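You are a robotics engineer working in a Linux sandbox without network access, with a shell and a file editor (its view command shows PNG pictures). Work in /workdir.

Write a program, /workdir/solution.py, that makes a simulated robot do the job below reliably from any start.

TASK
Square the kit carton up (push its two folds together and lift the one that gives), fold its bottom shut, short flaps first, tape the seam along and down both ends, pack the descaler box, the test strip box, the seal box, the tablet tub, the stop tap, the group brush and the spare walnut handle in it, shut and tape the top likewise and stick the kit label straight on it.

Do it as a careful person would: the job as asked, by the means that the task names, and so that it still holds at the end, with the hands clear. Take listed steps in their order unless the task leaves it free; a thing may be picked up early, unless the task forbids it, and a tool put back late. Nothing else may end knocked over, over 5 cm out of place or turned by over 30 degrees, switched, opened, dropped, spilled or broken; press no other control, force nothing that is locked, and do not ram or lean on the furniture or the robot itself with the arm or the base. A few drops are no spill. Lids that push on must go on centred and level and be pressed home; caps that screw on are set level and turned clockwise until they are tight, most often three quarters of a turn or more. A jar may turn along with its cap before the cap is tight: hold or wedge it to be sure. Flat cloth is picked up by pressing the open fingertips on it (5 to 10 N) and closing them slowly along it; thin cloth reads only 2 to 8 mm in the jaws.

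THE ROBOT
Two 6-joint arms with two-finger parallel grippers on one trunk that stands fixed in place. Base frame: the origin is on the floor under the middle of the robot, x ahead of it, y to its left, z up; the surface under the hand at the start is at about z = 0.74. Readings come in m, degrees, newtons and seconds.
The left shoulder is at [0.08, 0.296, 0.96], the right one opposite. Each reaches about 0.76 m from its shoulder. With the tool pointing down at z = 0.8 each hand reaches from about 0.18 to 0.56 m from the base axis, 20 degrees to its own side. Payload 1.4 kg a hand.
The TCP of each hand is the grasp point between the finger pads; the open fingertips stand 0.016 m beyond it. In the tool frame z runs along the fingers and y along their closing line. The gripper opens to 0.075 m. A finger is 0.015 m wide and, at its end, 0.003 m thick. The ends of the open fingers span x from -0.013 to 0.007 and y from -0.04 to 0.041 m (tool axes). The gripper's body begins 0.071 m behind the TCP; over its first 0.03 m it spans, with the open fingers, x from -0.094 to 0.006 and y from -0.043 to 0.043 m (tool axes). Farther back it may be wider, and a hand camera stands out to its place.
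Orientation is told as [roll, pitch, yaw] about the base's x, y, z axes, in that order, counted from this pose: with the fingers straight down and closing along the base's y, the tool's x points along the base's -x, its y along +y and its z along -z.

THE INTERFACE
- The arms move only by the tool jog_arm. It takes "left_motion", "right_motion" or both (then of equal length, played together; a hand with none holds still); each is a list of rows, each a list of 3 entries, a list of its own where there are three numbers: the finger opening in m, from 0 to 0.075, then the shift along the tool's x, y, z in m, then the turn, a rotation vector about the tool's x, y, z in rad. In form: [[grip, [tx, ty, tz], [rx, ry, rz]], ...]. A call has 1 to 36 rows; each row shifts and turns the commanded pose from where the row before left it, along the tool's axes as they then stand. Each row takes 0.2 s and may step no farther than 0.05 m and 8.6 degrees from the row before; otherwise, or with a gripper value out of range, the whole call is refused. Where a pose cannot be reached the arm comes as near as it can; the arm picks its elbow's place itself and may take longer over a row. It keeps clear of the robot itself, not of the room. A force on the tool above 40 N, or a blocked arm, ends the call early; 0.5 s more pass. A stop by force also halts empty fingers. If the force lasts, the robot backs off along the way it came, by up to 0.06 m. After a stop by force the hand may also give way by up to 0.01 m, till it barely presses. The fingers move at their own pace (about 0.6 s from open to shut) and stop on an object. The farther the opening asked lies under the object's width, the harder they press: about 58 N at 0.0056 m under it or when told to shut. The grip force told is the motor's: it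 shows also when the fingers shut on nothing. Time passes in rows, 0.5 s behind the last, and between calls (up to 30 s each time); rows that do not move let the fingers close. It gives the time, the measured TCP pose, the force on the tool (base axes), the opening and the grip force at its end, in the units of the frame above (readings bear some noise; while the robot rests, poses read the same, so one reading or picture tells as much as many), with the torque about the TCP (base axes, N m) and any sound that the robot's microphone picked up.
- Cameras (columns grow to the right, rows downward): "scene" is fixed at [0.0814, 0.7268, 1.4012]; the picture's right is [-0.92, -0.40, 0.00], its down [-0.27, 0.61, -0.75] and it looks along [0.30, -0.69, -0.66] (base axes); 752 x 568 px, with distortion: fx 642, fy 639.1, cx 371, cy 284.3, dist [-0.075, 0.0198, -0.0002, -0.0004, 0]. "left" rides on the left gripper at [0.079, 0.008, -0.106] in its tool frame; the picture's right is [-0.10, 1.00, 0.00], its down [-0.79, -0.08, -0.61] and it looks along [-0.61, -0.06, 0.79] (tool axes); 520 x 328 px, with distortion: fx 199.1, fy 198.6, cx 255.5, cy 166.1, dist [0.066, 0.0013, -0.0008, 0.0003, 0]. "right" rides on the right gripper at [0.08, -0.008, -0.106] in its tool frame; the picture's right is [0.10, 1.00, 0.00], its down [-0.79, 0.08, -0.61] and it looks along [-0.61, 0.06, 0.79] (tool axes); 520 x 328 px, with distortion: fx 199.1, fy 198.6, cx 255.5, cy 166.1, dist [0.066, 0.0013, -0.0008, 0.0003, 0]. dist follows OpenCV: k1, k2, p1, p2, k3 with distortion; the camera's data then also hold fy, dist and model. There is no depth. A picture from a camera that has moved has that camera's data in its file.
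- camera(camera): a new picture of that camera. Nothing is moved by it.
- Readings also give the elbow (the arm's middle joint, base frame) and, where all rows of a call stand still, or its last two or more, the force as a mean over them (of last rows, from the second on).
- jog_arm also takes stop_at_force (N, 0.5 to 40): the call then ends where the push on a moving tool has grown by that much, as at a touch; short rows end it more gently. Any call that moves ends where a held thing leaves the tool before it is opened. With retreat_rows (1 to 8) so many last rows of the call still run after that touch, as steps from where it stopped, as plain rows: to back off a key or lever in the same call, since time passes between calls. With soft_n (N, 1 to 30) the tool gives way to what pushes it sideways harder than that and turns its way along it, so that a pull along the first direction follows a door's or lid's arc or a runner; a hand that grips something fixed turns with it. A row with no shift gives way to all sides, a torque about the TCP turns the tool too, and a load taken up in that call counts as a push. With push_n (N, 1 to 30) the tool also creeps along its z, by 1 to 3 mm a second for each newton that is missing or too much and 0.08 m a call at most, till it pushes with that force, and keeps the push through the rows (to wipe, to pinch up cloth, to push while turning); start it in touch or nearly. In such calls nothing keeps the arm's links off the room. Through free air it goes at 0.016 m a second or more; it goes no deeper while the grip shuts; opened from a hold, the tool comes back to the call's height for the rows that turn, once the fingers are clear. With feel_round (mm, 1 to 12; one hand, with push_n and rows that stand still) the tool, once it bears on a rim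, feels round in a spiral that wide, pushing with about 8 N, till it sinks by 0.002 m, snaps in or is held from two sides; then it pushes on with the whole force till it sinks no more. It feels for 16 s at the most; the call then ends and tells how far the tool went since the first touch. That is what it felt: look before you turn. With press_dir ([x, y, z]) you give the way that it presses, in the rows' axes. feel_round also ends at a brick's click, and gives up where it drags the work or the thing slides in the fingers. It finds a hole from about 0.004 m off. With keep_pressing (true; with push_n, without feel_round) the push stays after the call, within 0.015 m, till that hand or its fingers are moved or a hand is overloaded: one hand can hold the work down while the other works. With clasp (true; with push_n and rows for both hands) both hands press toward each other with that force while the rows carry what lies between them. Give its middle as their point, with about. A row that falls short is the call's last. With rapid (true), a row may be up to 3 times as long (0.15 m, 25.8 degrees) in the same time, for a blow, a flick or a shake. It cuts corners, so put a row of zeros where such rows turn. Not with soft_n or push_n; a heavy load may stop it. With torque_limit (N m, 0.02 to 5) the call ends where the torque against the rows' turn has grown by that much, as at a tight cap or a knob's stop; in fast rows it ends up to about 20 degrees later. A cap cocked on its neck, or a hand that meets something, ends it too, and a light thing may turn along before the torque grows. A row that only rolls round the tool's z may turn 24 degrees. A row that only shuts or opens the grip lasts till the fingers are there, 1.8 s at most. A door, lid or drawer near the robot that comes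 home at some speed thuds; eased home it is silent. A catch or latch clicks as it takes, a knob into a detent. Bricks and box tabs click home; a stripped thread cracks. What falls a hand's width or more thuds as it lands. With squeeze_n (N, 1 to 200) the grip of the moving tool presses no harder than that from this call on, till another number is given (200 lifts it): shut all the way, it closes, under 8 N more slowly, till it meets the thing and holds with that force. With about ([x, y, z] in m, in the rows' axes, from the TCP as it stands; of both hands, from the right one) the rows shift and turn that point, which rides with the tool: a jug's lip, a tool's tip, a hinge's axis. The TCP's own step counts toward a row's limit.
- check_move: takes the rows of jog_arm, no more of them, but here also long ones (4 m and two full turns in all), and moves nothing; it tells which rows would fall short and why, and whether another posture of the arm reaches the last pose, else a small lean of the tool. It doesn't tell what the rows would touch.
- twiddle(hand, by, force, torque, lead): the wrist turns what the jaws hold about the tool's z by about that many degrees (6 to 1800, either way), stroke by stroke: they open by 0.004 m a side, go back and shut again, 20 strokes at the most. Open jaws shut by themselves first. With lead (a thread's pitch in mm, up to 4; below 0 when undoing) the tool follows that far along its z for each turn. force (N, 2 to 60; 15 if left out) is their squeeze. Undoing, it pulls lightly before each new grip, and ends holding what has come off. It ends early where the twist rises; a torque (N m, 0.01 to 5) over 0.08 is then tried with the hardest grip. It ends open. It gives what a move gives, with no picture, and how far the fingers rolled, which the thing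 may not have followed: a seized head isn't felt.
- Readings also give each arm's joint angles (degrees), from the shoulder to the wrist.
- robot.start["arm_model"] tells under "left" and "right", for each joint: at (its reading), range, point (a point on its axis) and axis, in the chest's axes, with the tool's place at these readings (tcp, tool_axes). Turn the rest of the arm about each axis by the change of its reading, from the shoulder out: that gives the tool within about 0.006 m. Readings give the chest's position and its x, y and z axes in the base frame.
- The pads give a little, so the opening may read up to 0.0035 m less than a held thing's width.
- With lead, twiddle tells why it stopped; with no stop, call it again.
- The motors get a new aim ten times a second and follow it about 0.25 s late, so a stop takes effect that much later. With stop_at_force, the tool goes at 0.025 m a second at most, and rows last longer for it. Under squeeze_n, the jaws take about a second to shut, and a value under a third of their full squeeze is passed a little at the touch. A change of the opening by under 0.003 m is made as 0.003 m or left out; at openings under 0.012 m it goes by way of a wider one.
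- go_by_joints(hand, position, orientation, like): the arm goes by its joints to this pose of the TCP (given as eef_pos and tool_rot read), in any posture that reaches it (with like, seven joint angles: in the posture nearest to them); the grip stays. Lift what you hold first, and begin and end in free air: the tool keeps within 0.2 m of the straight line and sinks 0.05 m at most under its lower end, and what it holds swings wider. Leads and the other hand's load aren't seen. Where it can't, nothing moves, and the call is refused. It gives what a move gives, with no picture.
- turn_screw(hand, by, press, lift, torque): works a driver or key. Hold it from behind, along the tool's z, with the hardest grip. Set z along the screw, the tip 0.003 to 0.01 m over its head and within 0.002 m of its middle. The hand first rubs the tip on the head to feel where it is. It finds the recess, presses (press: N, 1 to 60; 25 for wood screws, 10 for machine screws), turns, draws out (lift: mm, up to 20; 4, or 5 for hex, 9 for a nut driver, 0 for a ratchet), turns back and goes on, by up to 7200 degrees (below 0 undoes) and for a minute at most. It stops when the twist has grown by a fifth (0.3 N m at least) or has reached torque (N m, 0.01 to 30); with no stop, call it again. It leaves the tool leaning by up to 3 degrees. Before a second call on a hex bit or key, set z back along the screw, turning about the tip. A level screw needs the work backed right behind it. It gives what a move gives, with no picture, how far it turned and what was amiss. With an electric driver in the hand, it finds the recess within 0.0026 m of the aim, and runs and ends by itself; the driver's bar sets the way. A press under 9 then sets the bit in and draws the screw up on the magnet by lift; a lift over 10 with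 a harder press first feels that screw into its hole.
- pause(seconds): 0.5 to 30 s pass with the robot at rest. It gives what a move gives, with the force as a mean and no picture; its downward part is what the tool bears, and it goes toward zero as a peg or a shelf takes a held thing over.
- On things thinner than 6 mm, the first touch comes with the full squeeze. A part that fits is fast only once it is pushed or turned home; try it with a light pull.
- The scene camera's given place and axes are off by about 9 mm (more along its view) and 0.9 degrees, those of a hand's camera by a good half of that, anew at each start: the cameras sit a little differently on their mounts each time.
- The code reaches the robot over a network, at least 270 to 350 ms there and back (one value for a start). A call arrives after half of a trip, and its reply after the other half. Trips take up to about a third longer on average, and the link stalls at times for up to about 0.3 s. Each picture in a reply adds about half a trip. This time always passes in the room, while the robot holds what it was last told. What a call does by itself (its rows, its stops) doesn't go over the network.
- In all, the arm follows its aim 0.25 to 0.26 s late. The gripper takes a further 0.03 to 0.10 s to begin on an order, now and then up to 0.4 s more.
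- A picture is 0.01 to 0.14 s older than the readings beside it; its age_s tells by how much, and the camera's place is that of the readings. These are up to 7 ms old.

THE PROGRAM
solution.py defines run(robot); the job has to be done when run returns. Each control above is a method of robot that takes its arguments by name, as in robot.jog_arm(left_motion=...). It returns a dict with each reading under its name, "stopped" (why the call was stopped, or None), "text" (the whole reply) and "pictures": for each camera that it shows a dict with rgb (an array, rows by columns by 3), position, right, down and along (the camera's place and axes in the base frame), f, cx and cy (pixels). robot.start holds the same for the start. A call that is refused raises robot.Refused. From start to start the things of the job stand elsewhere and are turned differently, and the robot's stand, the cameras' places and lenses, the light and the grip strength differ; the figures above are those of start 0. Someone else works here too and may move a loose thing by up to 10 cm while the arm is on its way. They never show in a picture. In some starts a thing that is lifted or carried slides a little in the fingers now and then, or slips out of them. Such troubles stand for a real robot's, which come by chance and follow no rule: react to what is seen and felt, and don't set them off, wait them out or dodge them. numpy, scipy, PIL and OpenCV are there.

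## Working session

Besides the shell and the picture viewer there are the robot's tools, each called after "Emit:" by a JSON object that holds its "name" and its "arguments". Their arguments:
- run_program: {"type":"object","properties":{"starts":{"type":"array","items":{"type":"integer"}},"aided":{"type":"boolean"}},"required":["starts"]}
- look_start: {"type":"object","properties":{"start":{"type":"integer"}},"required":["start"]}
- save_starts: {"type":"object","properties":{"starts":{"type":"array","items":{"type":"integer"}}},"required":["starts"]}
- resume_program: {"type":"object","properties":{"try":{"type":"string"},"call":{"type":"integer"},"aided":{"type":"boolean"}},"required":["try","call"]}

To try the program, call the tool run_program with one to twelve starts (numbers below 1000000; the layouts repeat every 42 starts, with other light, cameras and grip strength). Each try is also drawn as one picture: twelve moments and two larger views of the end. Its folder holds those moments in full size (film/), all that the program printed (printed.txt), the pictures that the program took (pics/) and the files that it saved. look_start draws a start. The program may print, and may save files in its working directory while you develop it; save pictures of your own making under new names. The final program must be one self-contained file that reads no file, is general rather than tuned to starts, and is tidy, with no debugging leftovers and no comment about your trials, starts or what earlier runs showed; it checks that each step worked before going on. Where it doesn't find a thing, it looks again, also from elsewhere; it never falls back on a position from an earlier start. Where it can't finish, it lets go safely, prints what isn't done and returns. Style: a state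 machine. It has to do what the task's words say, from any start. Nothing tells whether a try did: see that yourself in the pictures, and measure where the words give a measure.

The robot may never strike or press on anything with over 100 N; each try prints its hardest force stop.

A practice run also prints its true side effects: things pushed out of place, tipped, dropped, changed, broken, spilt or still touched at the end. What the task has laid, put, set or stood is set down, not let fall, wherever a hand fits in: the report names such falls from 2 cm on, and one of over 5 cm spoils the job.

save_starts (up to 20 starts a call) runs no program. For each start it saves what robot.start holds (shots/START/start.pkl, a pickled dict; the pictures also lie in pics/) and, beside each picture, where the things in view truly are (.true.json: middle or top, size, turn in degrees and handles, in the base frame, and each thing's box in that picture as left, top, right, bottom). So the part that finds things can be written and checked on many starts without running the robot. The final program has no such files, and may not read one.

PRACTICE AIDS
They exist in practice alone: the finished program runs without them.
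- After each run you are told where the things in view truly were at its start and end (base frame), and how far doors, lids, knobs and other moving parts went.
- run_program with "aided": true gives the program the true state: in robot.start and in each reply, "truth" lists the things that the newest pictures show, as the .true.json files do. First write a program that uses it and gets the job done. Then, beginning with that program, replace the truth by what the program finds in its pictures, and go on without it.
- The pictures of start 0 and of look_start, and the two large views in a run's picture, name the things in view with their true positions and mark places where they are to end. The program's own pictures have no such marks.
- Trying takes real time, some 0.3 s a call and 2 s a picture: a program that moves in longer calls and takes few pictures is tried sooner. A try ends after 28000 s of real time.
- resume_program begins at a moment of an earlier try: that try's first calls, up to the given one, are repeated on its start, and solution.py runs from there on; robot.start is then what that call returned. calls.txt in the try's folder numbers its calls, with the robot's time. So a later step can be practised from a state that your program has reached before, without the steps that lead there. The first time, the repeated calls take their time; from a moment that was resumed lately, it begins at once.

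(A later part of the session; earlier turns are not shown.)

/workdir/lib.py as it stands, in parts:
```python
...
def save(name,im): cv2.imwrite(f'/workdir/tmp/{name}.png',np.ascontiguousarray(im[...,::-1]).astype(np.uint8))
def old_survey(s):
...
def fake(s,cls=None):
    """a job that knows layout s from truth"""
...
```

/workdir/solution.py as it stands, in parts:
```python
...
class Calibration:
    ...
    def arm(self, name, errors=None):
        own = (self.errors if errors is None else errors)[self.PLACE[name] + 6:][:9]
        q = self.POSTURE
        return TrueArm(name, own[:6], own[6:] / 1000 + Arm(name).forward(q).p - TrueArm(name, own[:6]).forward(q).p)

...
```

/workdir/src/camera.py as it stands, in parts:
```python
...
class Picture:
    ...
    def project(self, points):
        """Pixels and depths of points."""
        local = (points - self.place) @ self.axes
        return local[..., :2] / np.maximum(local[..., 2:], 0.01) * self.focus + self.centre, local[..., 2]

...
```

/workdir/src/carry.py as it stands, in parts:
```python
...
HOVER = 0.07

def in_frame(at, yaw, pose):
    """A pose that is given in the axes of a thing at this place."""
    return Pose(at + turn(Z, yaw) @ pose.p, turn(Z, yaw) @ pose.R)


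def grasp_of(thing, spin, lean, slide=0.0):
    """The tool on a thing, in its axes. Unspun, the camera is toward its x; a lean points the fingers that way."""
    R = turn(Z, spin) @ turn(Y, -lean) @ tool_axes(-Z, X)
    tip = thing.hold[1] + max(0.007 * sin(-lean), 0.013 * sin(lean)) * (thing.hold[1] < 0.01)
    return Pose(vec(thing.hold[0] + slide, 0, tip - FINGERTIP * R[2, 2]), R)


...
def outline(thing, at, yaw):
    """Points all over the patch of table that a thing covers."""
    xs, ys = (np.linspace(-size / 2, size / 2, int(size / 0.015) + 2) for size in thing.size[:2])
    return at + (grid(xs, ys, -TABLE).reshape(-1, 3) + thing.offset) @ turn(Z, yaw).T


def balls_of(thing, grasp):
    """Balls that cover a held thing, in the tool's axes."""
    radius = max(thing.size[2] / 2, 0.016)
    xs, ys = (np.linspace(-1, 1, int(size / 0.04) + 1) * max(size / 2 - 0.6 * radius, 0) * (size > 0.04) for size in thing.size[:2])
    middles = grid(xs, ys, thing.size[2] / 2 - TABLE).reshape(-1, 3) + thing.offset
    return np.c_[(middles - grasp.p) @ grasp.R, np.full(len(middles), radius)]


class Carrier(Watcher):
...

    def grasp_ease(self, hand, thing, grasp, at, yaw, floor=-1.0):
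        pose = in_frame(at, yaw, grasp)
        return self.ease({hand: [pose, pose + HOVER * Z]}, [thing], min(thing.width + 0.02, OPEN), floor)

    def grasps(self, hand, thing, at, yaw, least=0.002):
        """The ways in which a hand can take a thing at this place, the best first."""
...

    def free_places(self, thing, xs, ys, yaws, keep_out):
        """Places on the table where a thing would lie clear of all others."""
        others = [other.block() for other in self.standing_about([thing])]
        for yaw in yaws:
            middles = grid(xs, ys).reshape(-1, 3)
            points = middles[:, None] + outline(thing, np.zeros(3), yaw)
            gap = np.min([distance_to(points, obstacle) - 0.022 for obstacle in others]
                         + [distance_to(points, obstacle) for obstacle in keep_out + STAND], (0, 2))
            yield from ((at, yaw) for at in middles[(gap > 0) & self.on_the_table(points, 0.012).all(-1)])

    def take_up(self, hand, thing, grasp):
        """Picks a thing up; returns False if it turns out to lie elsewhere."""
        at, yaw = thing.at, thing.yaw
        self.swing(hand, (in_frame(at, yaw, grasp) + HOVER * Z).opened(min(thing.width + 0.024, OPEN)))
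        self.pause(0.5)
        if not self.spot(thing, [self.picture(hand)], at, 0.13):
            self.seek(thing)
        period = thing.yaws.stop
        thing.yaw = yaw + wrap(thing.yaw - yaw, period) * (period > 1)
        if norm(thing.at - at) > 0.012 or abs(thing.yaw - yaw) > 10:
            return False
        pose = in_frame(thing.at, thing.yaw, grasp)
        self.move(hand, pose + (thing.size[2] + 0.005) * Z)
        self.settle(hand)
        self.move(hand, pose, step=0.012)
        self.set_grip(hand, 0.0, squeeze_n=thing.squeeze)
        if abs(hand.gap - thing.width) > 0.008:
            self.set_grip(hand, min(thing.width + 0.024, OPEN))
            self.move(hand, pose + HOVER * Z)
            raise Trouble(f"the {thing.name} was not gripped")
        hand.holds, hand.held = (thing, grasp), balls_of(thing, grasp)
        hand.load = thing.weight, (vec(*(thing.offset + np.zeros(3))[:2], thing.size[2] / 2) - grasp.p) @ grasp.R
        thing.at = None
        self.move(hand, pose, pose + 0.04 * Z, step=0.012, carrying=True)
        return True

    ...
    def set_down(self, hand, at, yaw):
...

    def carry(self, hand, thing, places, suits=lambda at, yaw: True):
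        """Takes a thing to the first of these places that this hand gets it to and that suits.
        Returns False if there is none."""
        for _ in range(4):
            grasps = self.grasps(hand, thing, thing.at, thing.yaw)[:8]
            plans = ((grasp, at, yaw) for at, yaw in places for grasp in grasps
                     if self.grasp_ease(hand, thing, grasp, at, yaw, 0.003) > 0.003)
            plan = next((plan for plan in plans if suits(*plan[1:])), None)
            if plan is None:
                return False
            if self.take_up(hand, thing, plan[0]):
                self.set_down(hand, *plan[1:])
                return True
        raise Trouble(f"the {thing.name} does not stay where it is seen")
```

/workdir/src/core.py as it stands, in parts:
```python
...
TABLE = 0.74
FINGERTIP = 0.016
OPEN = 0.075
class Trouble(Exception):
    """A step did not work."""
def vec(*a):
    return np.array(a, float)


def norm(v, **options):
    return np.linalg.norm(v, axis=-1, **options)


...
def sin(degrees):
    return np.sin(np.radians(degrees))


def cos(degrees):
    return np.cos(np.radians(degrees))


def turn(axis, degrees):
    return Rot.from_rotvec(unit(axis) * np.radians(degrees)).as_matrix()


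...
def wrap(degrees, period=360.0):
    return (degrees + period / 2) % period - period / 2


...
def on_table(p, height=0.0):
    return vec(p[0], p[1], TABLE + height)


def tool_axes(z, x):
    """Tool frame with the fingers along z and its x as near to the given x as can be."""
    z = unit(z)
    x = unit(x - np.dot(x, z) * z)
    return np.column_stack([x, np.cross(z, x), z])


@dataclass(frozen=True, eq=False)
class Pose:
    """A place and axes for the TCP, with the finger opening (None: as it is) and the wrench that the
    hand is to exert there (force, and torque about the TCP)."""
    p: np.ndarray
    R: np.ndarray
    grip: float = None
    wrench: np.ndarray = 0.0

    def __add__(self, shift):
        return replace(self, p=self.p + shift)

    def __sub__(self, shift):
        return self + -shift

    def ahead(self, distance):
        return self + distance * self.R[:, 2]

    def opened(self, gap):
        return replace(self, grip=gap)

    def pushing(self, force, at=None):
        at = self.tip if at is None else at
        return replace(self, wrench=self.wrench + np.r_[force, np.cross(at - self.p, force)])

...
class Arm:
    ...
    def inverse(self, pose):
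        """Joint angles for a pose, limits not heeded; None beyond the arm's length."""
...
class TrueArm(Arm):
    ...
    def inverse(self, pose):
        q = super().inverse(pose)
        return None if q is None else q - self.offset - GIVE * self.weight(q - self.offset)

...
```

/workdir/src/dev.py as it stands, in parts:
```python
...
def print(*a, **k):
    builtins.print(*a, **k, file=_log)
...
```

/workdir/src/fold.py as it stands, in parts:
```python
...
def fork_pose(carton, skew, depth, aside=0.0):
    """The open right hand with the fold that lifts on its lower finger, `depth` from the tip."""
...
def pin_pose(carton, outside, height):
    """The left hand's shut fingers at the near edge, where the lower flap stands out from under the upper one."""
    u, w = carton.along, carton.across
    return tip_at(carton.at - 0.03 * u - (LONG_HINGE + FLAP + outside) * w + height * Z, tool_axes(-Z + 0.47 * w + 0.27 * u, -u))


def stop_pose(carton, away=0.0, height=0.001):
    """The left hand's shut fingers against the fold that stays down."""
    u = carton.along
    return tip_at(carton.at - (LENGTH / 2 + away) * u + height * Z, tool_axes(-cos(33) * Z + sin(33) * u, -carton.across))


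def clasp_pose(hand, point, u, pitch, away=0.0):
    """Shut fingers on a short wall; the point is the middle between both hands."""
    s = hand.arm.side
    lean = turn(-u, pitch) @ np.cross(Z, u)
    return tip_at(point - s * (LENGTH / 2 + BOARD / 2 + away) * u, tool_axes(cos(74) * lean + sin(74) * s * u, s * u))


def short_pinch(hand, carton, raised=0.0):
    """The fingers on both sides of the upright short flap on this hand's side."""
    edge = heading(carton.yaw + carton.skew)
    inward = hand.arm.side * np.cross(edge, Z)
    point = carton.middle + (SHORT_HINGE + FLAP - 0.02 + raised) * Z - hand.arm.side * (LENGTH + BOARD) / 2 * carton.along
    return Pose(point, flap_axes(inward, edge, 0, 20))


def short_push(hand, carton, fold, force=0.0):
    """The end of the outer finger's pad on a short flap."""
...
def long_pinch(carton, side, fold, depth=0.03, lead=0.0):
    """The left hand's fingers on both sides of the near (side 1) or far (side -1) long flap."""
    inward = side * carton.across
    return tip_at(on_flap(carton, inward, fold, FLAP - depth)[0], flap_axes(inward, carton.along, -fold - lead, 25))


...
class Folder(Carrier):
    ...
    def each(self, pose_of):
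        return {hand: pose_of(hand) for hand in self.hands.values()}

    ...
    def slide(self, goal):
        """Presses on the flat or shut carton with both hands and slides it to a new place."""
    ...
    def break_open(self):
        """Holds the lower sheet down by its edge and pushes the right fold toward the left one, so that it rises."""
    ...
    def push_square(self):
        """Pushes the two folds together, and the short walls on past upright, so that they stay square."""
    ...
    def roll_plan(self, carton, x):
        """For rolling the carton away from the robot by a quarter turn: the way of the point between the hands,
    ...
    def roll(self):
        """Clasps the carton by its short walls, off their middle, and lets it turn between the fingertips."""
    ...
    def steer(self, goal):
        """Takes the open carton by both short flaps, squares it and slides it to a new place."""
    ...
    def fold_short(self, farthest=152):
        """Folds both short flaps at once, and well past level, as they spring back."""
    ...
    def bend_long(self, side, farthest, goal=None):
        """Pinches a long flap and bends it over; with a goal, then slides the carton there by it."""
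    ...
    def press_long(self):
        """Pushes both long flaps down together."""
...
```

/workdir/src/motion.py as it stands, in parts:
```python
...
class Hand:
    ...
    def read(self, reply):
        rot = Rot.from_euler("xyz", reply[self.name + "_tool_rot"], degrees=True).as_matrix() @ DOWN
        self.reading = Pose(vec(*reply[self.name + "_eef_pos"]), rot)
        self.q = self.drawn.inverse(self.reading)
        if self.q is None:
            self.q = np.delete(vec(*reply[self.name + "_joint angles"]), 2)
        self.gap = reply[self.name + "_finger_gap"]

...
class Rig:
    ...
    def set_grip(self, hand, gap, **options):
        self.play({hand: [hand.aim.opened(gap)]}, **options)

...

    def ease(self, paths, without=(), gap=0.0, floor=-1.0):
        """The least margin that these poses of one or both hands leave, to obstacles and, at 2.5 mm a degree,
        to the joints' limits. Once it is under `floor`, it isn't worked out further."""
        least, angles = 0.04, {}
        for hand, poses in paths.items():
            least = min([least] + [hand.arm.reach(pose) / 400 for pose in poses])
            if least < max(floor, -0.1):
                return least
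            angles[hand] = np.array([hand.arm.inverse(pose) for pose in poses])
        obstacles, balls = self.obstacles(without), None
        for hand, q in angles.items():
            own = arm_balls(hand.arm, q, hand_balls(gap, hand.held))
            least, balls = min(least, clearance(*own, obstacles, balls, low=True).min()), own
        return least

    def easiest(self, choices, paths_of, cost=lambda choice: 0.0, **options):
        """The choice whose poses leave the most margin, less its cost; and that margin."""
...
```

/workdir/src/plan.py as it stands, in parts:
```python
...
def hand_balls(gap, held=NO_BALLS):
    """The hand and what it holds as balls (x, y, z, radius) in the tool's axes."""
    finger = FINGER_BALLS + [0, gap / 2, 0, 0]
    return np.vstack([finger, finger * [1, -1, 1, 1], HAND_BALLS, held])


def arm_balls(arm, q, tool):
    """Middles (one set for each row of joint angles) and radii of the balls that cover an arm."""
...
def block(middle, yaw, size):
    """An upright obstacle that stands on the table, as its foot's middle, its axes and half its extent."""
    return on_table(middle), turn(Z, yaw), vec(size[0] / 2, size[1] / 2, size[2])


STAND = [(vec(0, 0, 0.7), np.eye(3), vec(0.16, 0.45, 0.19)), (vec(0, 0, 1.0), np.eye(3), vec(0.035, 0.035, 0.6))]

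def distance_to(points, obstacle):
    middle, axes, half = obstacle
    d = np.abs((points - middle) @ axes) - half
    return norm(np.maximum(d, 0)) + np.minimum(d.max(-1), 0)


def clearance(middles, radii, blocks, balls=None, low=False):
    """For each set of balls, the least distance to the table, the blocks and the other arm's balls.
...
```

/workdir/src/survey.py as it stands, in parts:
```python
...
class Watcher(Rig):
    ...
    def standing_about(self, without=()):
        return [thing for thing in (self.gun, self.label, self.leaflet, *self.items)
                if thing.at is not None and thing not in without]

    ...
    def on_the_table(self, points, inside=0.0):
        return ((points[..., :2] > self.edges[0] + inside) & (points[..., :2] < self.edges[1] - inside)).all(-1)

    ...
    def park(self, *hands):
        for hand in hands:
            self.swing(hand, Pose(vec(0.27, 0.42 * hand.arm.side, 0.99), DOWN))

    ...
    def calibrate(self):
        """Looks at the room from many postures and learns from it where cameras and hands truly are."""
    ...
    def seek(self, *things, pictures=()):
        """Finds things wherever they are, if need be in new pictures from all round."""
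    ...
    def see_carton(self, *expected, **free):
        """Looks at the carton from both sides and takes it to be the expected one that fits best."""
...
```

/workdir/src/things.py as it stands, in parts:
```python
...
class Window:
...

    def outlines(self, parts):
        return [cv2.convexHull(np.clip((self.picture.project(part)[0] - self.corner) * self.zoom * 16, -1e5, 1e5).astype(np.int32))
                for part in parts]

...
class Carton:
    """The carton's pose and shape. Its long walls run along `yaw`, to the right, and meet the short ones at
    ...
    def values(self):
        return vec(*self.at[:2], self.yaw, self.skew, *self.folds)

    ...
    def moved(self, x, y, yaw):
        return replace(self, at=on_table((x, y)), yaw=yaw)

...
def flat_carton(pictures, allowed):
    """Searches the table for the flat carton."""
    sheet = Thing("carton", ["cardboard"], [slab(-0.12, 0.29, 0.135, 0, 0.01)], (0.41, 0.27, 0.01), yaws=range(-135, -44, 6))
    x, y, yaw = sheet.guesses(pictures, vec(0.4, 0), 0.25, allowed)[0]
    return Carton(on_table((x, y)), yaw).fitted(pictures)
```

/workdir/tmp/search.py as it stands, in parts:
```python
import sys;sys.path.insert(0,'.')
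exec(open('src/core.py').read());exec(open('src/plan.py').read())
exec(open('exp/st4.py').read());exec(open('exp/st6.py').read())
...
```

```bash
        force = lambda fold: np.interp(fold, (25, 50, 90), (0, 4, 6))
        self.play(self.each(lambda hand: [long_push(hand, carton, fold, force(fold)) for fold in steps(first, 92, 4)]))
        self.pause(1)
        self.play(self.each(lambda hand: [long_push(hand, carton, fold) for fold in (80, 70, 60, 50)]))
        self.both(self.each(lambda hand: hand.aim + 0.05 * Z + 0.06 * outward(hand)))
        self.carton = replace(carton, folds=(50.0, carton.folds[1], 50.0, carton.folds[3]))


E
python3 - <<'E'
s=open('/workdir/src/core.py').read()
s=s.replace("from dataclasses import dataclass, replace\n","from dataclasses import dataclass, replace\nfrom itertools import product\n")
s=s.replace('''    def ahead(self''','''    def __sub__(self, shift):
        return self + -shift

    def ahead(self''')
open('/workdir/src/core.py','w').write(s)
s=open('/workdir/src/motion.py').read()
s=s.replace("self.held, self.load = NO_BALLS, (0.0, np.zeros(3))","self.holds, self.held, self.load = None, NO_BALLS, (0.0, np.zeros(3))")
open('/workdir/src/motion.py','w').write(s)
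E
echo "core.py plan.py motion.py camera.py things.py survey.py carry.py fold.py" > src/ORDER
cat >> lib.py <<'E'
class _R: pass
def fake(s,cls=None):
    """a job that knows layout s from truth"""
    sys.path.insert(0,'/workdir');from lay import things
    r=_R();r.start=pickle.load(open(f'/workdir/shots/{s}/start.pkl','rb'));J=(cls or Folder)(r);T=things(s)
    c=T['kit carton'];J.carton=Carton(on_table(c['centre']),c['yaw'])
    for t,n in [(J.gun,'blue tape gun'),(J.label,'kit label'),(J.leaflet,'leaflet')]+[(t,t.name) for t in J.items]:
        if n in T: t.at=on_table(T[n].get('handles',[T[n]['centre']])[0]);t.yaw=T[n]['yaw']
    nx={1:.23,2:.23,6:.28,8:.135,14:.23,16:.145}.get(s,.2);J.edges=(vec(nx,-.72),vec(nx+.68,.54))
    return J
E
cat > tmp/r1.py <<'E'
exec(open('lib.py').read())
J=fake(14)
for t in J.items+[J.gun,J.label,J.leaflet]: t.at=None
L,R=J.left,J.right
def tab(name,f,rows,cols):
    print(name,cols)
    for r in rows: print('  ',r,[round(J.ease(f(r,c),['carton'])*400) for c in cols])
xs=[.32,.35,.38,.41,.44]
flat=lambda x,y,yaw=-90:Carton(on_table((x,y)),yaw)
tab('pin',lambda y,x:{L:[pin_pose(flat(x,y),0.014,0.045),pin_pose(flat(x,y),0,0.004)]},[-.03,0,.03],xs)
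tab('fork',lambda y,x:{R:[fork_pose(flat(x,y),a,.02,b)[0] for a,b in((2,.04),(62,.04),(100,0),(136,0))]},[-.03,0,.03],xs)
tab('stop',lambda y,x:{L:[stop_pose(flat(x,y),*b) for b in((0,0.001),(.14,.14))]},[-.03,0,.03],xs)
for nm,c in (('roll1',lambda x:Carton(on_table((x,0)),-90,90)),('roll2',lambda x:Carton(on_table((x,0)),-90,90,True)),('roll3',lambda x:Carton(on_table((x,0)),-90,90,shut=True))):
    for k in (0,6,11,16,21): tab(f'{nm} {k}',lambda _,x:J.each(lambda h:[clasp_pose(h,*J.roll_plan(c(x),x)[0][k])]),[0],xs)
az=[90,110,120,130,140,150]
for shut in (False,True):
  st=lambda p,a:Carton(on_table(p),a-180,90,True,shut=shut);P=[(.36,0),(.39,0),(.42,0),(.45,0),(.42,-.03),(.42,.03)]
  tab(f'{shut} pinch',lambda p,a:J.each(lambda h:[short_pinch(h,st(p,a),r) for r in (0,.06)]),P,az)
  tab('short',lambda p,a:J.each(lambda h:[short_push(h,st(p,a),r) for r in (0,45,90,150)]),P,az)
  tab('near',lambda p,a:{L:[long_pinch(st(p,a),1,r,d) for r,d in ((0,-.03),(0,.03),(52,.03),(28,-.035))]},P,az)
  tab('far',lambda p,a:{L:[long_pinch(st(p,a),-1,r,d) for r,d in ((0,-.03),(0,.03),(48,.03),(26,-.035))]},P,az)
  tab('press',lambda p,a:J.each(lambda h:[long_push(h,st(p,a),r) for r in (20,55,90)]),P,az)
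E
python3 tmp/r1.py | tr -d ',' | awk '/^[a-zA-Z]/{printf "\n%s ::",$0;next}{$1=$1;printf " %s",$0}'
```

```text
pin [0.32 0.35 0.38 0.41 0.44] :: -0.03 [-30 -20 -12 0 10] 0 [-30 -20 -12 0 10] 0.03 [-30 -20 -12 0 10]
fork [0.32 0.35 0.38 0.41 0.44] :: -0.03 [4 9 9 9 9] 0 [4 9 9 9 9] 0.03 [4 9 9 9 9]
stop [0.32 0.35 0.38 0.41 0.44] :: -0.03 [6 6 6 6 6] 0 [6 6 6 6 6] 0.03 [6 6 6 6 6]
roll1 0 [0.32 0.35 0.38 0.41 0.44] :: 0 [4 8 8 8 8]
roll1 6 [0.32 0.35 0.38 0.41 0.44] :: 0 [13 13 13 13 13]
roll1 11 [0.32 0.35 0.38 0.41 0.44] :: 0 [14 13 13 13 13]
roll1 16 [0.32 0.35 0.38 0.41 0.44] :: 0 [14 14 14 14 14]
roll1 21 [0.32 0.35 0.38 0.41 0.44] :: 0 [15 15 15 12 7]
roll2 0 [0.32 0.35 0.38 0.41 0.44] :: 0 [12 12 12 12 12]
roll2 6 [0.32 0.35 0.38 0.41 0.44] :: 0 [13 13 13 13 13]
roll2 11 [0.32 0.35 0.38 0.41 0.44] :: 0 [14 13 13 13 13]
roll2 16 [0.32 0.35 0.38 0.41 0.44] :: 0 [14 14 14 14 14]
roll2 21 [0.32 0.35 0.38 0.41 0.44] :: 0 [15 15 15 15 13]
roll3 0 [0.32 0.35 0.38 0.41 0.44] :: 0 [4 8 8 8 8]
roll3 6 [0.32 0.35 0.38 0.41 0.44] :: 0 [13 13 13 13 13]
roll3 11 [0.32 0.35 0.38 0.41 0.44] :: 0 [14 13 13 13 13]
roll3 16 [0.32 0.35 0.38 0.41 0.44] :: 0 [14 14 14 14 14]
roll3 21 [0.32 0.35 0.38 0.41 0.44] :: 0 [6 6 6 6 6]
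False pinch [90 110 120 130 140 150] :: (0.36 0) [12 6 1 -4 -9 -50] (0.39 0) [11 6 2 -50 -50 -50] (0.42 0) [8 3 -50 -50 -50 -50] (0.45 0) [4 -50 -50 -50 -50 -50] (0.42 -0.03) [5 2 -2 -50 -50 -50] (0.42 0.03) [5 -5 -50 -50 -50 -50]
short [90 110 120 130 140 150] :: (0.36 0) [8 11 10 0 -50 -50] (0.39 0) [10 12 3 -50 -50 -50] (0.42 0) [11 6 -50 -50 -50 -50] (0.45 0) [12 -50 -50 -50 -50 -50] (0.42 -0.03) [11 7 -9 -50 -50 -50] (0.42 0.03) [11 3 -50 -50 -50 -50]
near [90 110 120 130 140 150] :: (0.36 0) [-50 -3 9 15 12 6] (0.39 0) [-50 -50 1 13 9 -1] (0.42 0) [-50 -50 -50 5 2 -50] (0.45 0) [-50 -50 -50 -50 -50 -50] (0.42 -0.03) [-50 -50 -50 -50 -50 -50] (0.42 0.03) [-50 -50 -11 6 11 4]
far [90 110 120 130 140 150] :: (0.36 0) [-50 -50 6 12 15 9] (0.39 0) [-50 -50 -50 5 11 9] (0.42 0) [-50 -50 -50 -50 0 5] (0.45 0) [-50 -50 -50 -50 -50 -50] (0.42 -0.03) [-50 -50 -50 -50 -50 -50] (0.42 0.03) [-50 -50 -50 -50 7 12]
press [90 110 120 130 140 150] :: (0.36 0) [-50 -12 10 16 16 16] (0.39 0) [-50 -50 -1 16 16 16] (0.42 0) [-50 -50 -50 8 16 16] (0.45 0) [-50 -50 -50 -50 16 16] (0.42 -0.03) [-50 -50 -50 7 16 16] (0.42 0.03) [-50 -50 -50 8 16 16]
True pinch [90 110 120 130 140 150] :: (0.36 0) [16 16 16 16 10 3] (0.39 0) [16 16 16 16 11 6] (0.42 0) [16 16 16 16 6 -50] (0.45 0) [16 16 16 -5 -50 -50] (0.42 -0.03) [16 16 16 14 8 -50] (0.42 0.03) [16 16 16 15 -50 -50]
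short [90 110 120 130 140 150] :: (0.36 0) [8 9 8 9 12 2] (0.39 0) [10 12 14 12 4 -50] (0.42 0) [11 13 14 6 -50 -50] (0.45 0) [12 14 9 -50 -50 -50] (0.42 -0.03) [11 14 14 9 -50 -50] (0.42 0.03) [11 12 15 -50 -50 -50]
near [90 110 120 130 140 150] :: (0.36 0) [-23 15 16 16 16 16] (0.39 0) [-50 6 16 16 16 16] (0.42 0) [-50 -9 16 16 16 16] (0.45 0) [-50 -50 5 16 16 16] (0.42 -0.03) [-50 -50 16 16 16 16] (0.42 0.03) [-50 -8 15 16 16 16]
far [90 110 120 130 140 150] :: (0.36 0) [11 16 16 16 16 16] (0.39 0) [-50 16 16 16 16 16] (0.42 0) [-50 4 16 16 16 16] (0.45 0) [-50 -50 -50 16 16 16] (0.42 -0.03) [-50 -50 11 16 16 16] (0.42 0.03) [-50 14 16 16 16 16]
press [90 110 120 130 140 150] :: (0.36 0) [-50 16 16 16 16 16] (0.39 0) [-50 4 16 16 16 16] (0.42 0) [-50 -50 13 16 16 16] (0.45 0) [-50 -50 -50 16 16 16] (0.42 -0.03) [-50 -50 7 16 16 16] (0.42 0.03) [-50 -50 12 16 16 16]
```

```bash
cd /workdir && python3 - <<'E'
exec(open('lib.py').read())
P,T=old_survey(8);p=P[0];im=p.rgb.copy()
for x,z,col in ((0.16,0.89,(255,0,0)),(0.16,0.74,(255,255,0))):
    q=p.project(np.array([[x,-.45,z],[x,.45,z],[-x,.45,z]]))[0].astype(np.int32);cv2.polylines(im,[q],False,col,1)
best=sorted(P[1:],key=lambda p:(p.axes[:,2]@X))[:2]
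o=[]
for p in best:
    i=p.rgb.copy()
    for x,z,col in ((0.16,0.89,(255,0,0)),(0.16,0.74,(255,255,0))):
        q,d=p.project(np.array([[x,y,z] for y in np.linspace(-.45,.45,30)]));cv2.polylines(i,[q[d>0.03].astype(np.int32)],False,col,1)
    o.append(cv2.resize(i,(450,284)))
save('a',np.hstack([im,np.vstack(o)]))
E
```

```text
(no output)
```

View /workdir/tmp/a.png

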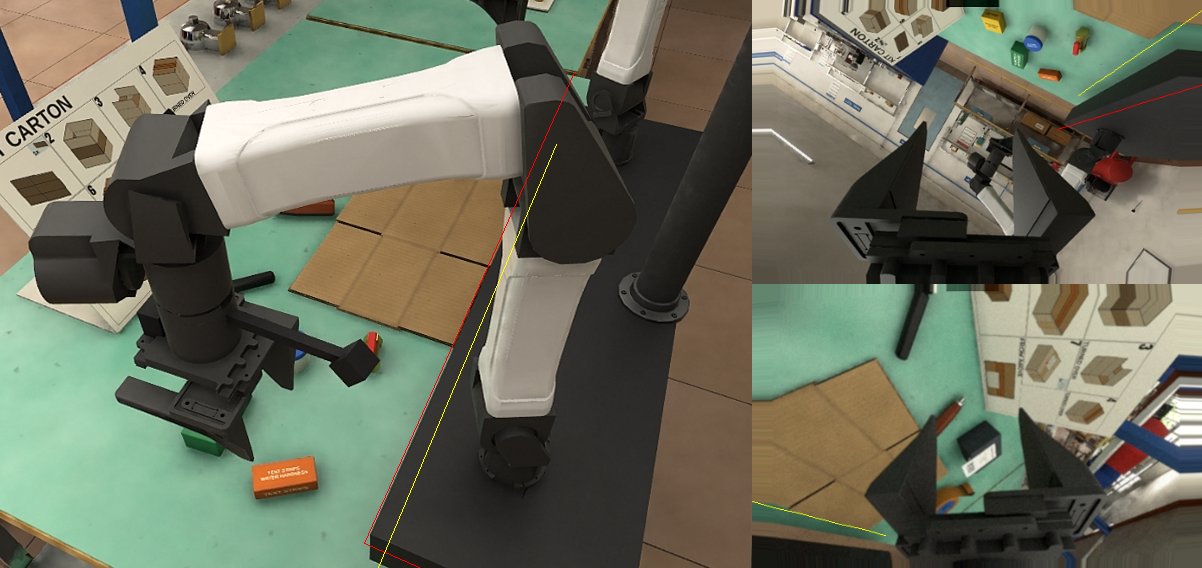

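```bash
cd /workdir && python3 - <<'E'
s=open('src/plan.py').read()
s=s.replace("STAND = [(vec(0, 0, 0.7), np.eye(3), vec(0.16, 0.45, 0.19)), (vec(0, 0, 1.0), np.eye(3), vec(0.035, 0.035, 0.6))]",
"STAND = [(vec(0, 0, 0.872), np.eye(3), vec(0.16, 0.45, 0.018)), (vec(0, 0, 0.7), np.eye(3), vec(0.11, 0.4, 0.16)),\n         (vec(0, 0, 1.0), np.eye(3), vec(0.035, 0.035, 0.6))]")
open('src/plan.py','w').write(s)
E
cat > tmp/r2.py <<'E'
exec(open('lib.py').read())
J=fake(14)
for t in J.items+[J.gun,J.label,J.leaflet]: t.at=None
L,R=J.left,J.right
flat=lambda x,y,yaw=-90:Carton(on_table((x,y)),yaw)
for yaw in (-90,-100,-110):
    print(yaw,'pin',[round(J.ease({L:[pin_pose(flat(x,0,yaw),0.014,0.0),pin_pose(flat(x,0,yaw),0,0.004)]},['carton'])*1000) for x in (.36,.38,.4,.42,.44,.46)],
      'roll',[round(J.ease(J.each(lambda h:[clasp_pose(h,*a) for a in J.roll_plan(Carton(on_table((x,0)),yaw,90),.37)[0][::3]]),['carton'])*1000) for x in (.36,.38,.4,.42,.44,.46)])
def foot(h,P,gap=0):
    m,r=arm_balls(h.arm,np.array([h.arm.inverse(p) for p in P]),hand_balls(gap));r=np.broadcast_to(r,m.shape[:2]);k=m[...,2]-r<0.785
    rr=np.sqrt(np.maximum(r**2-np.maximum(m[...,2]-0.785,0)**2,0))[k];return (m[k][:,:2]-rr[:,None]).min(0),(m[k][:,:2]+rr[:,None]).max(0)
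for c in (Carton(on_table((.41,0)),-90,90),Carton(on_table((.38,0)),-90,90,True),Carton(on_table((.38,0)),-90,90,shut=True)):
    W=J.roll_plan(c,.38)[0];print('roll',foot(L,[clasp_pose(L,*a,b) for a in W for b in (0,.04)]))
print('stop',foot(L,[stop_pose(flat(.41,0),*b) for b in((0,.001),(.025,.001),(.04,.04))]),'fork',foot(R,[fork_pose(flat(.41,0),2,.01,0)[0]+[0,-.03,0]],OPEN))
for s in range(20):
    J=fake(s);o=''
    for t in J.items:
        if t.at is None: continue
        n=[len(J.grasps(h,t,t.at,t.yaw)) for h in (J.left,J.right)]
        if not n[0]: o+=f' {t.name[-10:]}({t.at[0]:.2f},{t.at[1]:.2f},{wrap(t.yaw,180):.0f}){n[1]}'
    print(s,o)
E
python3 tmp/r2.py
```

```text
-90 pin [-52, -32, -20, -7, 11, 21] roll [19, 19, 19, 19, 19, 19]
-100 pin [-45, -25, -15, 1, 19, 21] roll [-51, -34, -19, -5, 7, 18]
-110 pin [-32, -18, -3, 15, 21, 21] roll [-130, -107, -86, -68, -52, -37]
roll (array([0.365, 0.197]), array([0.425, 0.31 ]))
roll (array([0.4  , 0.339]), array([0.427, 0.367]))
roll (array([0.316, 0.186]), array([0.463, 0.395]))
stop (array([0.405, 0.114]), array([0.483, 0.207])) fork (array([ 0.405, -0.364]), array([ 0.48 , -0.239]))
0 
1  scaler box(0.67,0.22,56)0 nut handle(0.64,-0.07,22)1
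2  nut handle(0.65,0.05,77)0
3  nut handle(0.54,-0.15,-87)5
4  stop tap(0.69,-0.06,89)0
5  nut handle(0.66,-0.13,-44)0
6  stop tap(0.43,0.17,-6)0 nut handle(0.71,-0.05,-17)0
7  nut handle(0.62,0.06,-27)0
8  nut handle(0.52,-0.08,25)3
9  roup brush(0.62,-0.07,88)0
10  nut handle(0.59,-0.19,13)0
11  nut handle(0.67,0.13,56)0
12  nut handle(0.61,0.10,-90)0
13  seal box(0.71,0.14,72)0 stop tap(0.62,0.20,75)0
14  scaler box(0.63,0.17,66)0 nut handle(0.64,-0.10,-18)1
15  roup brush(0.68,0.03,-67)0 nut handle(0.61,-0.09,84)0
16  scaler box(0.20,0.18,-59)0 nut handle(0.53,-0.05,50)2
17  scaler box(0.38,0.18,1)0  strip box(0.27,0.24,-1)0 roup brush(0.59,-0.03,48)1 nut handle(0.59,-0.22,47)0
18 
19  seal box(0.44,0.33,-1)0 roup brush(0.45,0.39,-6)0 nut handle(0.68,0.06,74)0
```

```bash
cd /workdir && python3 - <<'E'
s=open('src/carry.py').read()
a=s.index('def grasp_of');b=s.index('def outline')
s=s[:a]+'''@dataclass(frozen=True, eq=False)
class Grasp:
    """The tool's pose in a thing's axes, the opening to come with, and how far the shutting jaws turn the thing."""
    pose: Pose
    gap: float
    twist: float = 0.0

    def at(self, at, yaw):
        return Pose(at + turn(Z, yaw) @ self.pose.p, turn(Z, yaw) @ self.pose.R)


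def grasp_of(thing, spin, lean=0.0, tilt=0.0, twist=0.0, slide=0.0):
    """Unspun, the camera is toward the thing's x. A lean points the fingers toward the camera's side, a tilt sideways."""
    R = turn(Z, spin) @ turn(Y, -lean) @ turn(X, tilt) @ tool_axes(-Z, X)
    gap = min((thing.width + 0.02 * abs(sin(twist))) / cos(twist) + 0.022, OPEN)
    lowest = 0.003 + max(0.007 * sin(-lean), 0.013 * sin(lean)) + gap / 2 * abs(sin(tilt))
    return Grasp(Pose(vec(thing.hold[0] + slide, 0, max(thing.hold[1], lowest) - FINGERTIP * R[2, 2]), R), gap, twist)


def spins(thing):
    return range(0, 360, 30 if len(thing.yaws) == 1 else 180)


'''+s[b:]
s=s.replace('''def in_frame(at, yaw, pose):
    """A pose that is given in the axes of a thing at this place."""
    return Pose(at + turn(Z, yaw) @ pose.p, turn(Z, yaw) @ pose.R)


''','')
s=s.replace("(middles - grasp.p) @ grasp.R","(middles - grasp.pose.p) @ grasp.pose.R").replace("- grasp.p) @ grasp.R","- grasp.pose.p) @ grasp.pose.R")
a=s.index('    def grasp_ease');b=s.index('    def free_places')
s=s[:a]+'''    def grasp_ease(self, hand, thing, grasp, at, yaw):
        pose = grasp.at(at, yaw)
        return self.ease({hand: [pose, pose + HOVER * Z]}, [thing], grasp.gap, floor=0.005, touch=0.008)

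    def grasps(self, hand, thing, at, yaw, most=8):
        """Ways in which a hand can take a thing at this place, the plainest first."""
        twist = np.interp(thing.width, (0.013, 0.03, 0.05), (45, 33, 12)) * (len(thing.yaws) > 1)
        ways = product(spins(thing), (0, -15, 15, -28, 28, -40, -50), (0, -18, 18), sorted({0, -twist, twist}))
        found = []
        for way in sorted(ways, key=lambda way: abs(way[1]) + 2 * abs(way[2]) + 30 * (way[3] != 0)):
            grasp = grasp_of(thing, *way)
            if self.grasp_ease(hand, thing, grasp, at, yaw + grasp.twist) > 0.005:
                found.append(grasp)
                if len(found) == most:
                    break
        return found

'''+s[b:]
s=s.replace("(in_frame(at, yaw, grasp) + HOVER * Z).opened(min(thing.width + 0.024, OPEN))","(grasp.at(at, yaw + grasp.twist) + HOVER * Z).opened(grasp.gap)")
s=s.replace("in_frame(thing.at, thing.yaw, grasp)","grasp.at(thing.at, thing.yaw + grasp.twist)").replace("self.set_grip(hand, min(thing.width + 0.024, OPEN))","self.set_grip(hand, grasp.gap)").replace("in_frame(at, yaw, grasp)","grasp.at(at, yaw)")
a=s.index('    def carry(')
s=s[:a]+'''    def carry(self, hand, thing, places, suits=lambda at, yaw: True, grasps=None):
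        """Takes a thing to the first of these places that this hand gets it to and that suits.
        Returns False if there is none."""
        for _ in range(4):
            ways = grasps or self.grasps(hand, thing, thing.at, thing.yaw)
            plans = ((grasp, at, yaw) for at, yaw in places for grasp in ways
                     if self.grasp_ease(hand, thing, grasp, at, yaw) > 0.008)
            plan = next((plan for plan in plans if suits(*plan[1:])), None)
            if plan is None:
                return False
            if self.take_up(hand, thing, plan[0]):
                self.set_down(hand, *plan[1:])
                return True
        raise Trouble(f"the {thing.name} does not stay where it is seen")

    def at_hand(self, thing, at, yaw):
        """Whether the left hand can take a thing from this place without leaning much."""
        return any(self.grasp_ease(self.left, thing, grasp_of(thing, spin, lean), at, yaw) > 0.012
                   for lean in (0, -15, 15, -28) for spin in spins(thing))

    def put_aside(self, keep_out):
        """Takes the items to places on the left, outside of these zones. The right hand passes on what lies far off."""
        xs, ys, yaws = np.arange(0.2, 0.68, 0.015), np.arange(-0.1, 0.58, 0.015), range(-180, 180, 30)
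        shoulder = self.left.arm.base
        for _ in range(3 * len(self.items)):
            amiss = [thing for thing in self.standing_about() if thing in self.items and
                     (min(distance_to(outline(thing, thing.at, thing.yaw), zone).min() for zone in keep_out) < -0.006
                      or not (norm((thing.at - shoulder)[:2]) < 0.5 or self.at_hand(thing, thing.at, thing.yaw)))]
            if not amiss:
                return
            for thing, hand in product(sorted(amiss, key=lambda thing: -thing.at[1]), self.hands.values()):
                if hand is self.right and self.grasps(self.left, thing, thing.at, thing.yaw, 1):
                    continue
                places = list(self.free_places(thing, xs, ys, yaws, keep_out if hand is self.left else [self.carton.block()]))
                if hand is self.left:
                    places.sort(key=lambda place: max(norm((place[0] - shoulder)[:2]), 0.42) - 0.5 * place[0][1] + 0.3 * place[0][0])
                else:
                    places = sorted((place for place in places if norm(place[0] - thing.at) > 0.04),
                                    key=lambda place: norm(place[0] - vec(0.4, 0.1, TABLE)))[:600]
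                self.make_way(hand)
                if self.carry(hand, thing, places, lambda at, yaw: self.at_hand(thing, at, yaw)):
                    break
            else:
                raise Trouble("no way to clear away the " + amiss[0].name)
        raise Trouble("the table could not be cleared")

    def make_way(self, hand):
        """Parks the other arm, unless it is on its own side."""
        other = self.other(hand)
        if other.aim.p[1] * other.arm.side < 0.25:
            self.park(other)


'''
open('src/carry.py','w').write(s)
s=open('src/motion.py').read()
s=s.replace("def ease(self, paths, without=(), gap=0.0, floor=-1.0):","def ease(self, paths, without=(), gap=0.0, floor=-1.0, touch=0.0):")
s=s.replace("to the joints' limits. Once it is under `floor`, it isn't worked out further.","to the joints' limits. Once it is under `floor`, it isn't worked out further. Obstacles count as `touch` smaller.")
s=s.replace("clearance(*own, obstacles, balls, low=True).min())","clearance(*own, obstacles, balls, low=True).min() + touch)")
open('src/motion.py','w').write(s)
E
cat > src/job.py <<'E'
# ---------------------------------------------------------------- the job, state by state

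class Job(Folder):
    """Each state does a step, checks it and names the next state."""

    def survey(self):
        pictures = self.calibrate()
        carton, agreement = flat_carton(pictures, self.on_the_table)
        if agreement < 0.8:
            raise Trouble("the carton was not found")
        self.seek(self.leaflet, self.label, self.gun, *self.items, pictures=pictures)
        self.carton, self.gun_home = carton, (self.gun.at, self.gun.yaw)
        self.plan_bench()
        return self.clear

    def plan_bench(self):
        """Chooses where to square the carton, and marks the parts of the table that the work needs."""
        def paths(flat):
            clasps = self.roll_plan(replace(flat, skew=90.0), 0.38)[0][:9:4]
            return {self.left: [pin_pose(flat, 0.005, 0), stop_pose(flat, 0.025)] + [clasp_pose(self.left, *at) for at in clasps],
                    self.right: [fork_pose(flat, skew, 0.01)[0] for skew in (2, 100)] + [clasp_pose(self.right, *at) for at in clasps]}
        places = [Carton(on_table(place), place[2]) for place in
                  product(np.arange(0.39, 0.47, 0.01), np.arange(-0.02, 0.15, 0.02), (-90, -96, -102))]
        fixed = [self.label.block(), self.leaflet.block()]
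        places = [flat for flat in places if self.on_the_table(pin_pose(flat, 0.02, 0).tip)
                  and min(distance_to(rim(flat.block()), obstacle).min() for obstacle in fixed) > 0.012]
        self.bench, _ = self.easiest(places, paths, lambda flat: abs(flat.at[1]) / 8 + abs(flat.at[0] - 0.42) / 8 - (flat.yaw + 90) / 2000,
                                     without=["carton", self.gun, *self.items])
        if self.bench is None:
            raise Trouble("no room to square the carton")
        grown = lambda zone: (zone[0], zone[1], zone[2] + vec(0.02, 0.02, 0.1))
        self.keep_out = [grown(self.carton.block()), grown(self.bench.block()), block(vec(0.39, 0), 0, (0.19, 0.82, 0.1)),
                         block(self.bench.at - 0.01 * X, 0, (0.14, 0.68, 0.1)), block(vec(0.41, 0), 0, (0.36, 0.4, 0.1))]

    def clear(self):
        self.stow_gun()
        self.put_aside(self.keep_out)
        return self.place_flat

    def stow_gun(self):
        """Lays the tape gun out of the way, turned so that it can be taken up ready for use."""
        gun = self.gun
        ready = lambda at, yaw: self.grasp_ease(self.right, gun, gun_grasp(gun), at, yaw) > 0.02
        if ready(gun.at, gun.yaw) and min(distance_to(outline(gun, gun.at, gun.yaw), zone).min() for zone in self.keep_out) > -0.01:
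            return
        places = sorted(self.free_places(gun, np.arange(0.24, 0.46, 0.02), np.arange(-0.68, -0.45, 0.02), range(20, 71, 10), self.keep_out),
                        key=lambda place: norm(place[0] - gun.at) + abs(place[1] - 40) / 300)
        if not self.carry(self.right, gun, places, ready, self.plain_gun_grasps(gun.at, gun.yaw)):
            raise Trouble("no place for the tape gun")

    def plain_gun_grasps(self, at, yaw):
        grasps = [replace(grasp_of(self.gun, 180, lean), gap=0.06) for lean in (-15, -5, -25, 8)]
        return [grasp for grasp in grasps if self.grasp_ease(self.right, self.gun, grasp, at, yaw) > 0.005]

    def place_flat(self):
        self.see_carton()
        if norm(self.carton.at - self.bench.at) > 0.012 or abs(self.carton.yaw - self.bench.yaw) > 4:
            self.slide(self.bench)
            return self.place_flat
        return self.square

    def square(self):
        self.break_open()
        self.see_carton(replace(self.carton, skew=10.0), free_skew=True)
        self.push_square()
        self.see_carton(*(replace(self.carton, skew=skew) for skew in (92.0, 50.0, 8.0)), free_skew=True)
        if self.carton.skew < 70:
            raise Trouble("the carton did not stay square")
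        return self.stand_up

    def stand_up(self):
        self.roll()
        self.see_carton(free_skew=True)
        return self.fold_short_flaps

    def spots(self, azimuths):
        near = self.edges[0][0] + 0.105
        return [replace(self.carton.moved(x, y, azimuth - 180.0), skew=90.0)
                for x, y, azimuth in product(np.arange(0.36, 0.48, 0.01), np.arange(-0.04, 0.05, 0.02), azimuths) if x > near]

    def fold_short_flaps(self):
        def paths(carton):
            return self.each(lambda hand: [short_pinch(hand, carton, 0.04)] + [short_push(hand, carton, fold) for fold in (0, 90, 150)])
        self.steer(self.easiest(self.spots(range(105, 131, 5)), paths, lambda carton: -carton.yaw / 1000 - 0.05, without=["carton"])[0])
        self.see_carton(free_skew=True)
        self.fold_short(FARTHEST)
        self.see_carton(replace(self.carton, folds=(0.0, 88.0, 0.0, 88.0)), free_folds=(0, 1, 0, 1))
        return self.fold_long_flaps

    def fold_long_flaps(self):
        def paths(carton):
            return {self.left: [long_pinch(carton, side, fold, depth) for side in (1, -1) for fold, depth in ((0, -0.03), (50, 0.03), (27, -0.035))]}
        spot = self.easiest(self.spots(range(120, 151, 5)), paths, lambda carton: norm(carton.at - self.carton.at) / 10, without=["carton"])[0]
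        self.bend_long(-1, 48, spot)
        self.see_carton(free_folds=(0, 0, 1, 0))
        self.bend_long(1, 52)
        self.see_carton(free_folds=(1, 0, 1, 0))
        self.press_long()
        self.see_carton(free_folds=(1, 0, 1, 0))
        return None


def gun_grasp(gun):
    return replace(grasp_of(gun, 0, 6), gap=0.06)


def rim(obstacle):
    """Points round a block's foot."""
    middle, axes, half = obstacle
    line = np.linspace(-1, 1, 30)
    return middle + np.array([point for k in line for point in ((k, -1, 0), (k, 1, 0), (-1, k, 0), (1, k, 0))]) * half @ axes.T


FARTHEST = 150
E
echo "core.py plan.py motion.py camera.py things.py survey.py carry.py fold.py job.py" > src/ORDER
cat >> lib.py <<'E'
def fake2(s):
    J=fake(s,Job);c=J.carton
    if J.gun.at is None: J.gun.at=on_table((J.label.at[0]-0.3,min(c.at[1]-0.43,-0.42)));J.gun.yaw=0
    nx=J.edges[0][0] if s in(1,2,6,8,14,16) else min(J.label.at[0]-0.41,0.28);J.edges=(vec(nx,-.75),vec(nx+.68,.54))
    if J.leaflet.at is None: J.leaflet.at=on_table((nx+.6,.06));J.leaflet.yaw=-90
    return J
def draw(J,zones=()):
    im=np.full((270,420,3),255,np.uint8);px=lambda P:np.int32(np.c_[180-P[:,1]*300,280-P[:,0]*300])
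    hull=lambda b:cv2.convexHull(px(rim(b)))
    cv2.rectangle(im,*px(np.array(J.edges)).tolist(),(200,240,220),-1)
    cv2.fillPoly(im,[hull(J.carton.block())],(210,170,120))
    for z in zones: cv2.polylines(im,[hull(z)],True,(150,150,150))
    for t,col in zip(J.items+[J.label,J.gun,J.leaflet],[(0,130,0),(255,120,0),(220,220,0),(0,80,255),(255,0,0),(0,0,0),(130,50,30),(180,180,180),(60,120,200),(220,220,220)]):
        if t.at is not None: cv2.fillPoly(im,[hull(t.block())],col)
    return im
E
cat > tmp/r3.py <<'E'
exec(open('lib.py').read())
def tu(s,h,t,g): s.log+=f' {h.name[0]}{t.name.split()[-2 if "box" in t.name else -1][:3]}'+('*' if g.twist else '')+('/' if abs(g.pose.R[2,1])>.1 else '');h.holds=(t,g);t.at=None;return True
def sd(s,h,at,yaw): t=h.holds[0];t.at,t.yaw=at,yaw
Job.take_up=tu;Job.set_down=sd;Job.make_way=lambda *a:0;M=[]
for s in range(20):
    J=fake2(s);J.log='';t0=time.time()
    try: J.plan_bench();J.clear()
    except Trouble as e: J.log+=' !! '+str(e)
    print(s,J.bench and J.bench.values[:3],J.log,f'{time.time()-t0:.0f}s',flush=True);im=draw(J,getattr(J,'keep_out',()));cv2.putText(im,str(s),(5,20),0,.6,(0,0,0),2);M.append(im)
save('a',np.vstack([np.hstack(M[i:i+4]) for i in range(0,20,4)]))
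E
timeout 550 python3 tmp/r3.py
```

```text
0 [  0.43   0.   -96.  ]  rgun ltub lbru lstr ldes ltap lsea lhan 6s
1 [  0.44   0.   -90.  ]  rgun ltap lstr ltub lsea ldes/ lbru rhan lhan 8s
2 [  0.44   0.   -96.  ]  rgun ltub lsea ltap lstr ldes lhan*/ 5s
3 [  0.44   0.08 -90.  ]  rgun ltub ltap* lstr lsea ldes lbru/ lhan/ 6s
4 [  0.44   0.   -90.  ]  rgun lstr lbru lsea* ldes lhan !! no way to clear away the stop tap 5s
5 [  0.42   0.02 -96.  ]  rgun lstr ltub lbru ldes ltap lsea rhan/ lhan 7s
6 [  0.44   0.   -90.  ]  rgun ltub lstr lsea lbru ltap/ !! no way to clear away the spare walnut handle 5s
7 [  0.44   0.   -96.  ]  rgun lbru lstr lsea ltub ldes ltap lhan 6s
8 [  0.42   0.12 -90.  ]  rgun lstr ldes lsea ltub ltap lbru lhan/ 6s
9 [  0.44   0.   -90.  ]  rgun ltub lsea lstr ltap ldes lhan lbru/ 5s
10 [  0.43   0.08 -90.  ]  rgun lstr lbru ltap ldes lsea rhan/ lhan 7s
11 [  0.44   0.   -90.  ]  rgun lstr ltap lbru lsea lhan*/ 4s
12 [  0.39   0.04 -96.  ]  rgun ldes ltap ltub lsea lhan/ 4s
13 [  0.44   0.   -90.  ]  rgun ldes ltub ltap/ lhan !! no way to clear away the seal box 6s
14 [  0.44   0.   -96.  ]  rgun ltub lstr lsea ldes/ lbru rhan lhan 7s
15 [  0.44   0.   -90.  ]  rgun lsea ltap ldes lstr lbru/ rhan lhan 6s
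16 [  0.42   0.14 -90.  ]  rgun lbru lstr lsea ldes/ ltap* ltub lhan/ 6s
17 [  0.43   0.02 -90.  ]  rgun ltub lstr ltap ldes lsea lbru*/ rhan lhan 7s
18 [  0.43   0.   -96.  ]  rgun lstr ltap ldes lsea lhan 4s
19 [  0.44   0.   -96.  ]  rgun lstr lbru* lsea ldes ltub lhan*/ 6s
```

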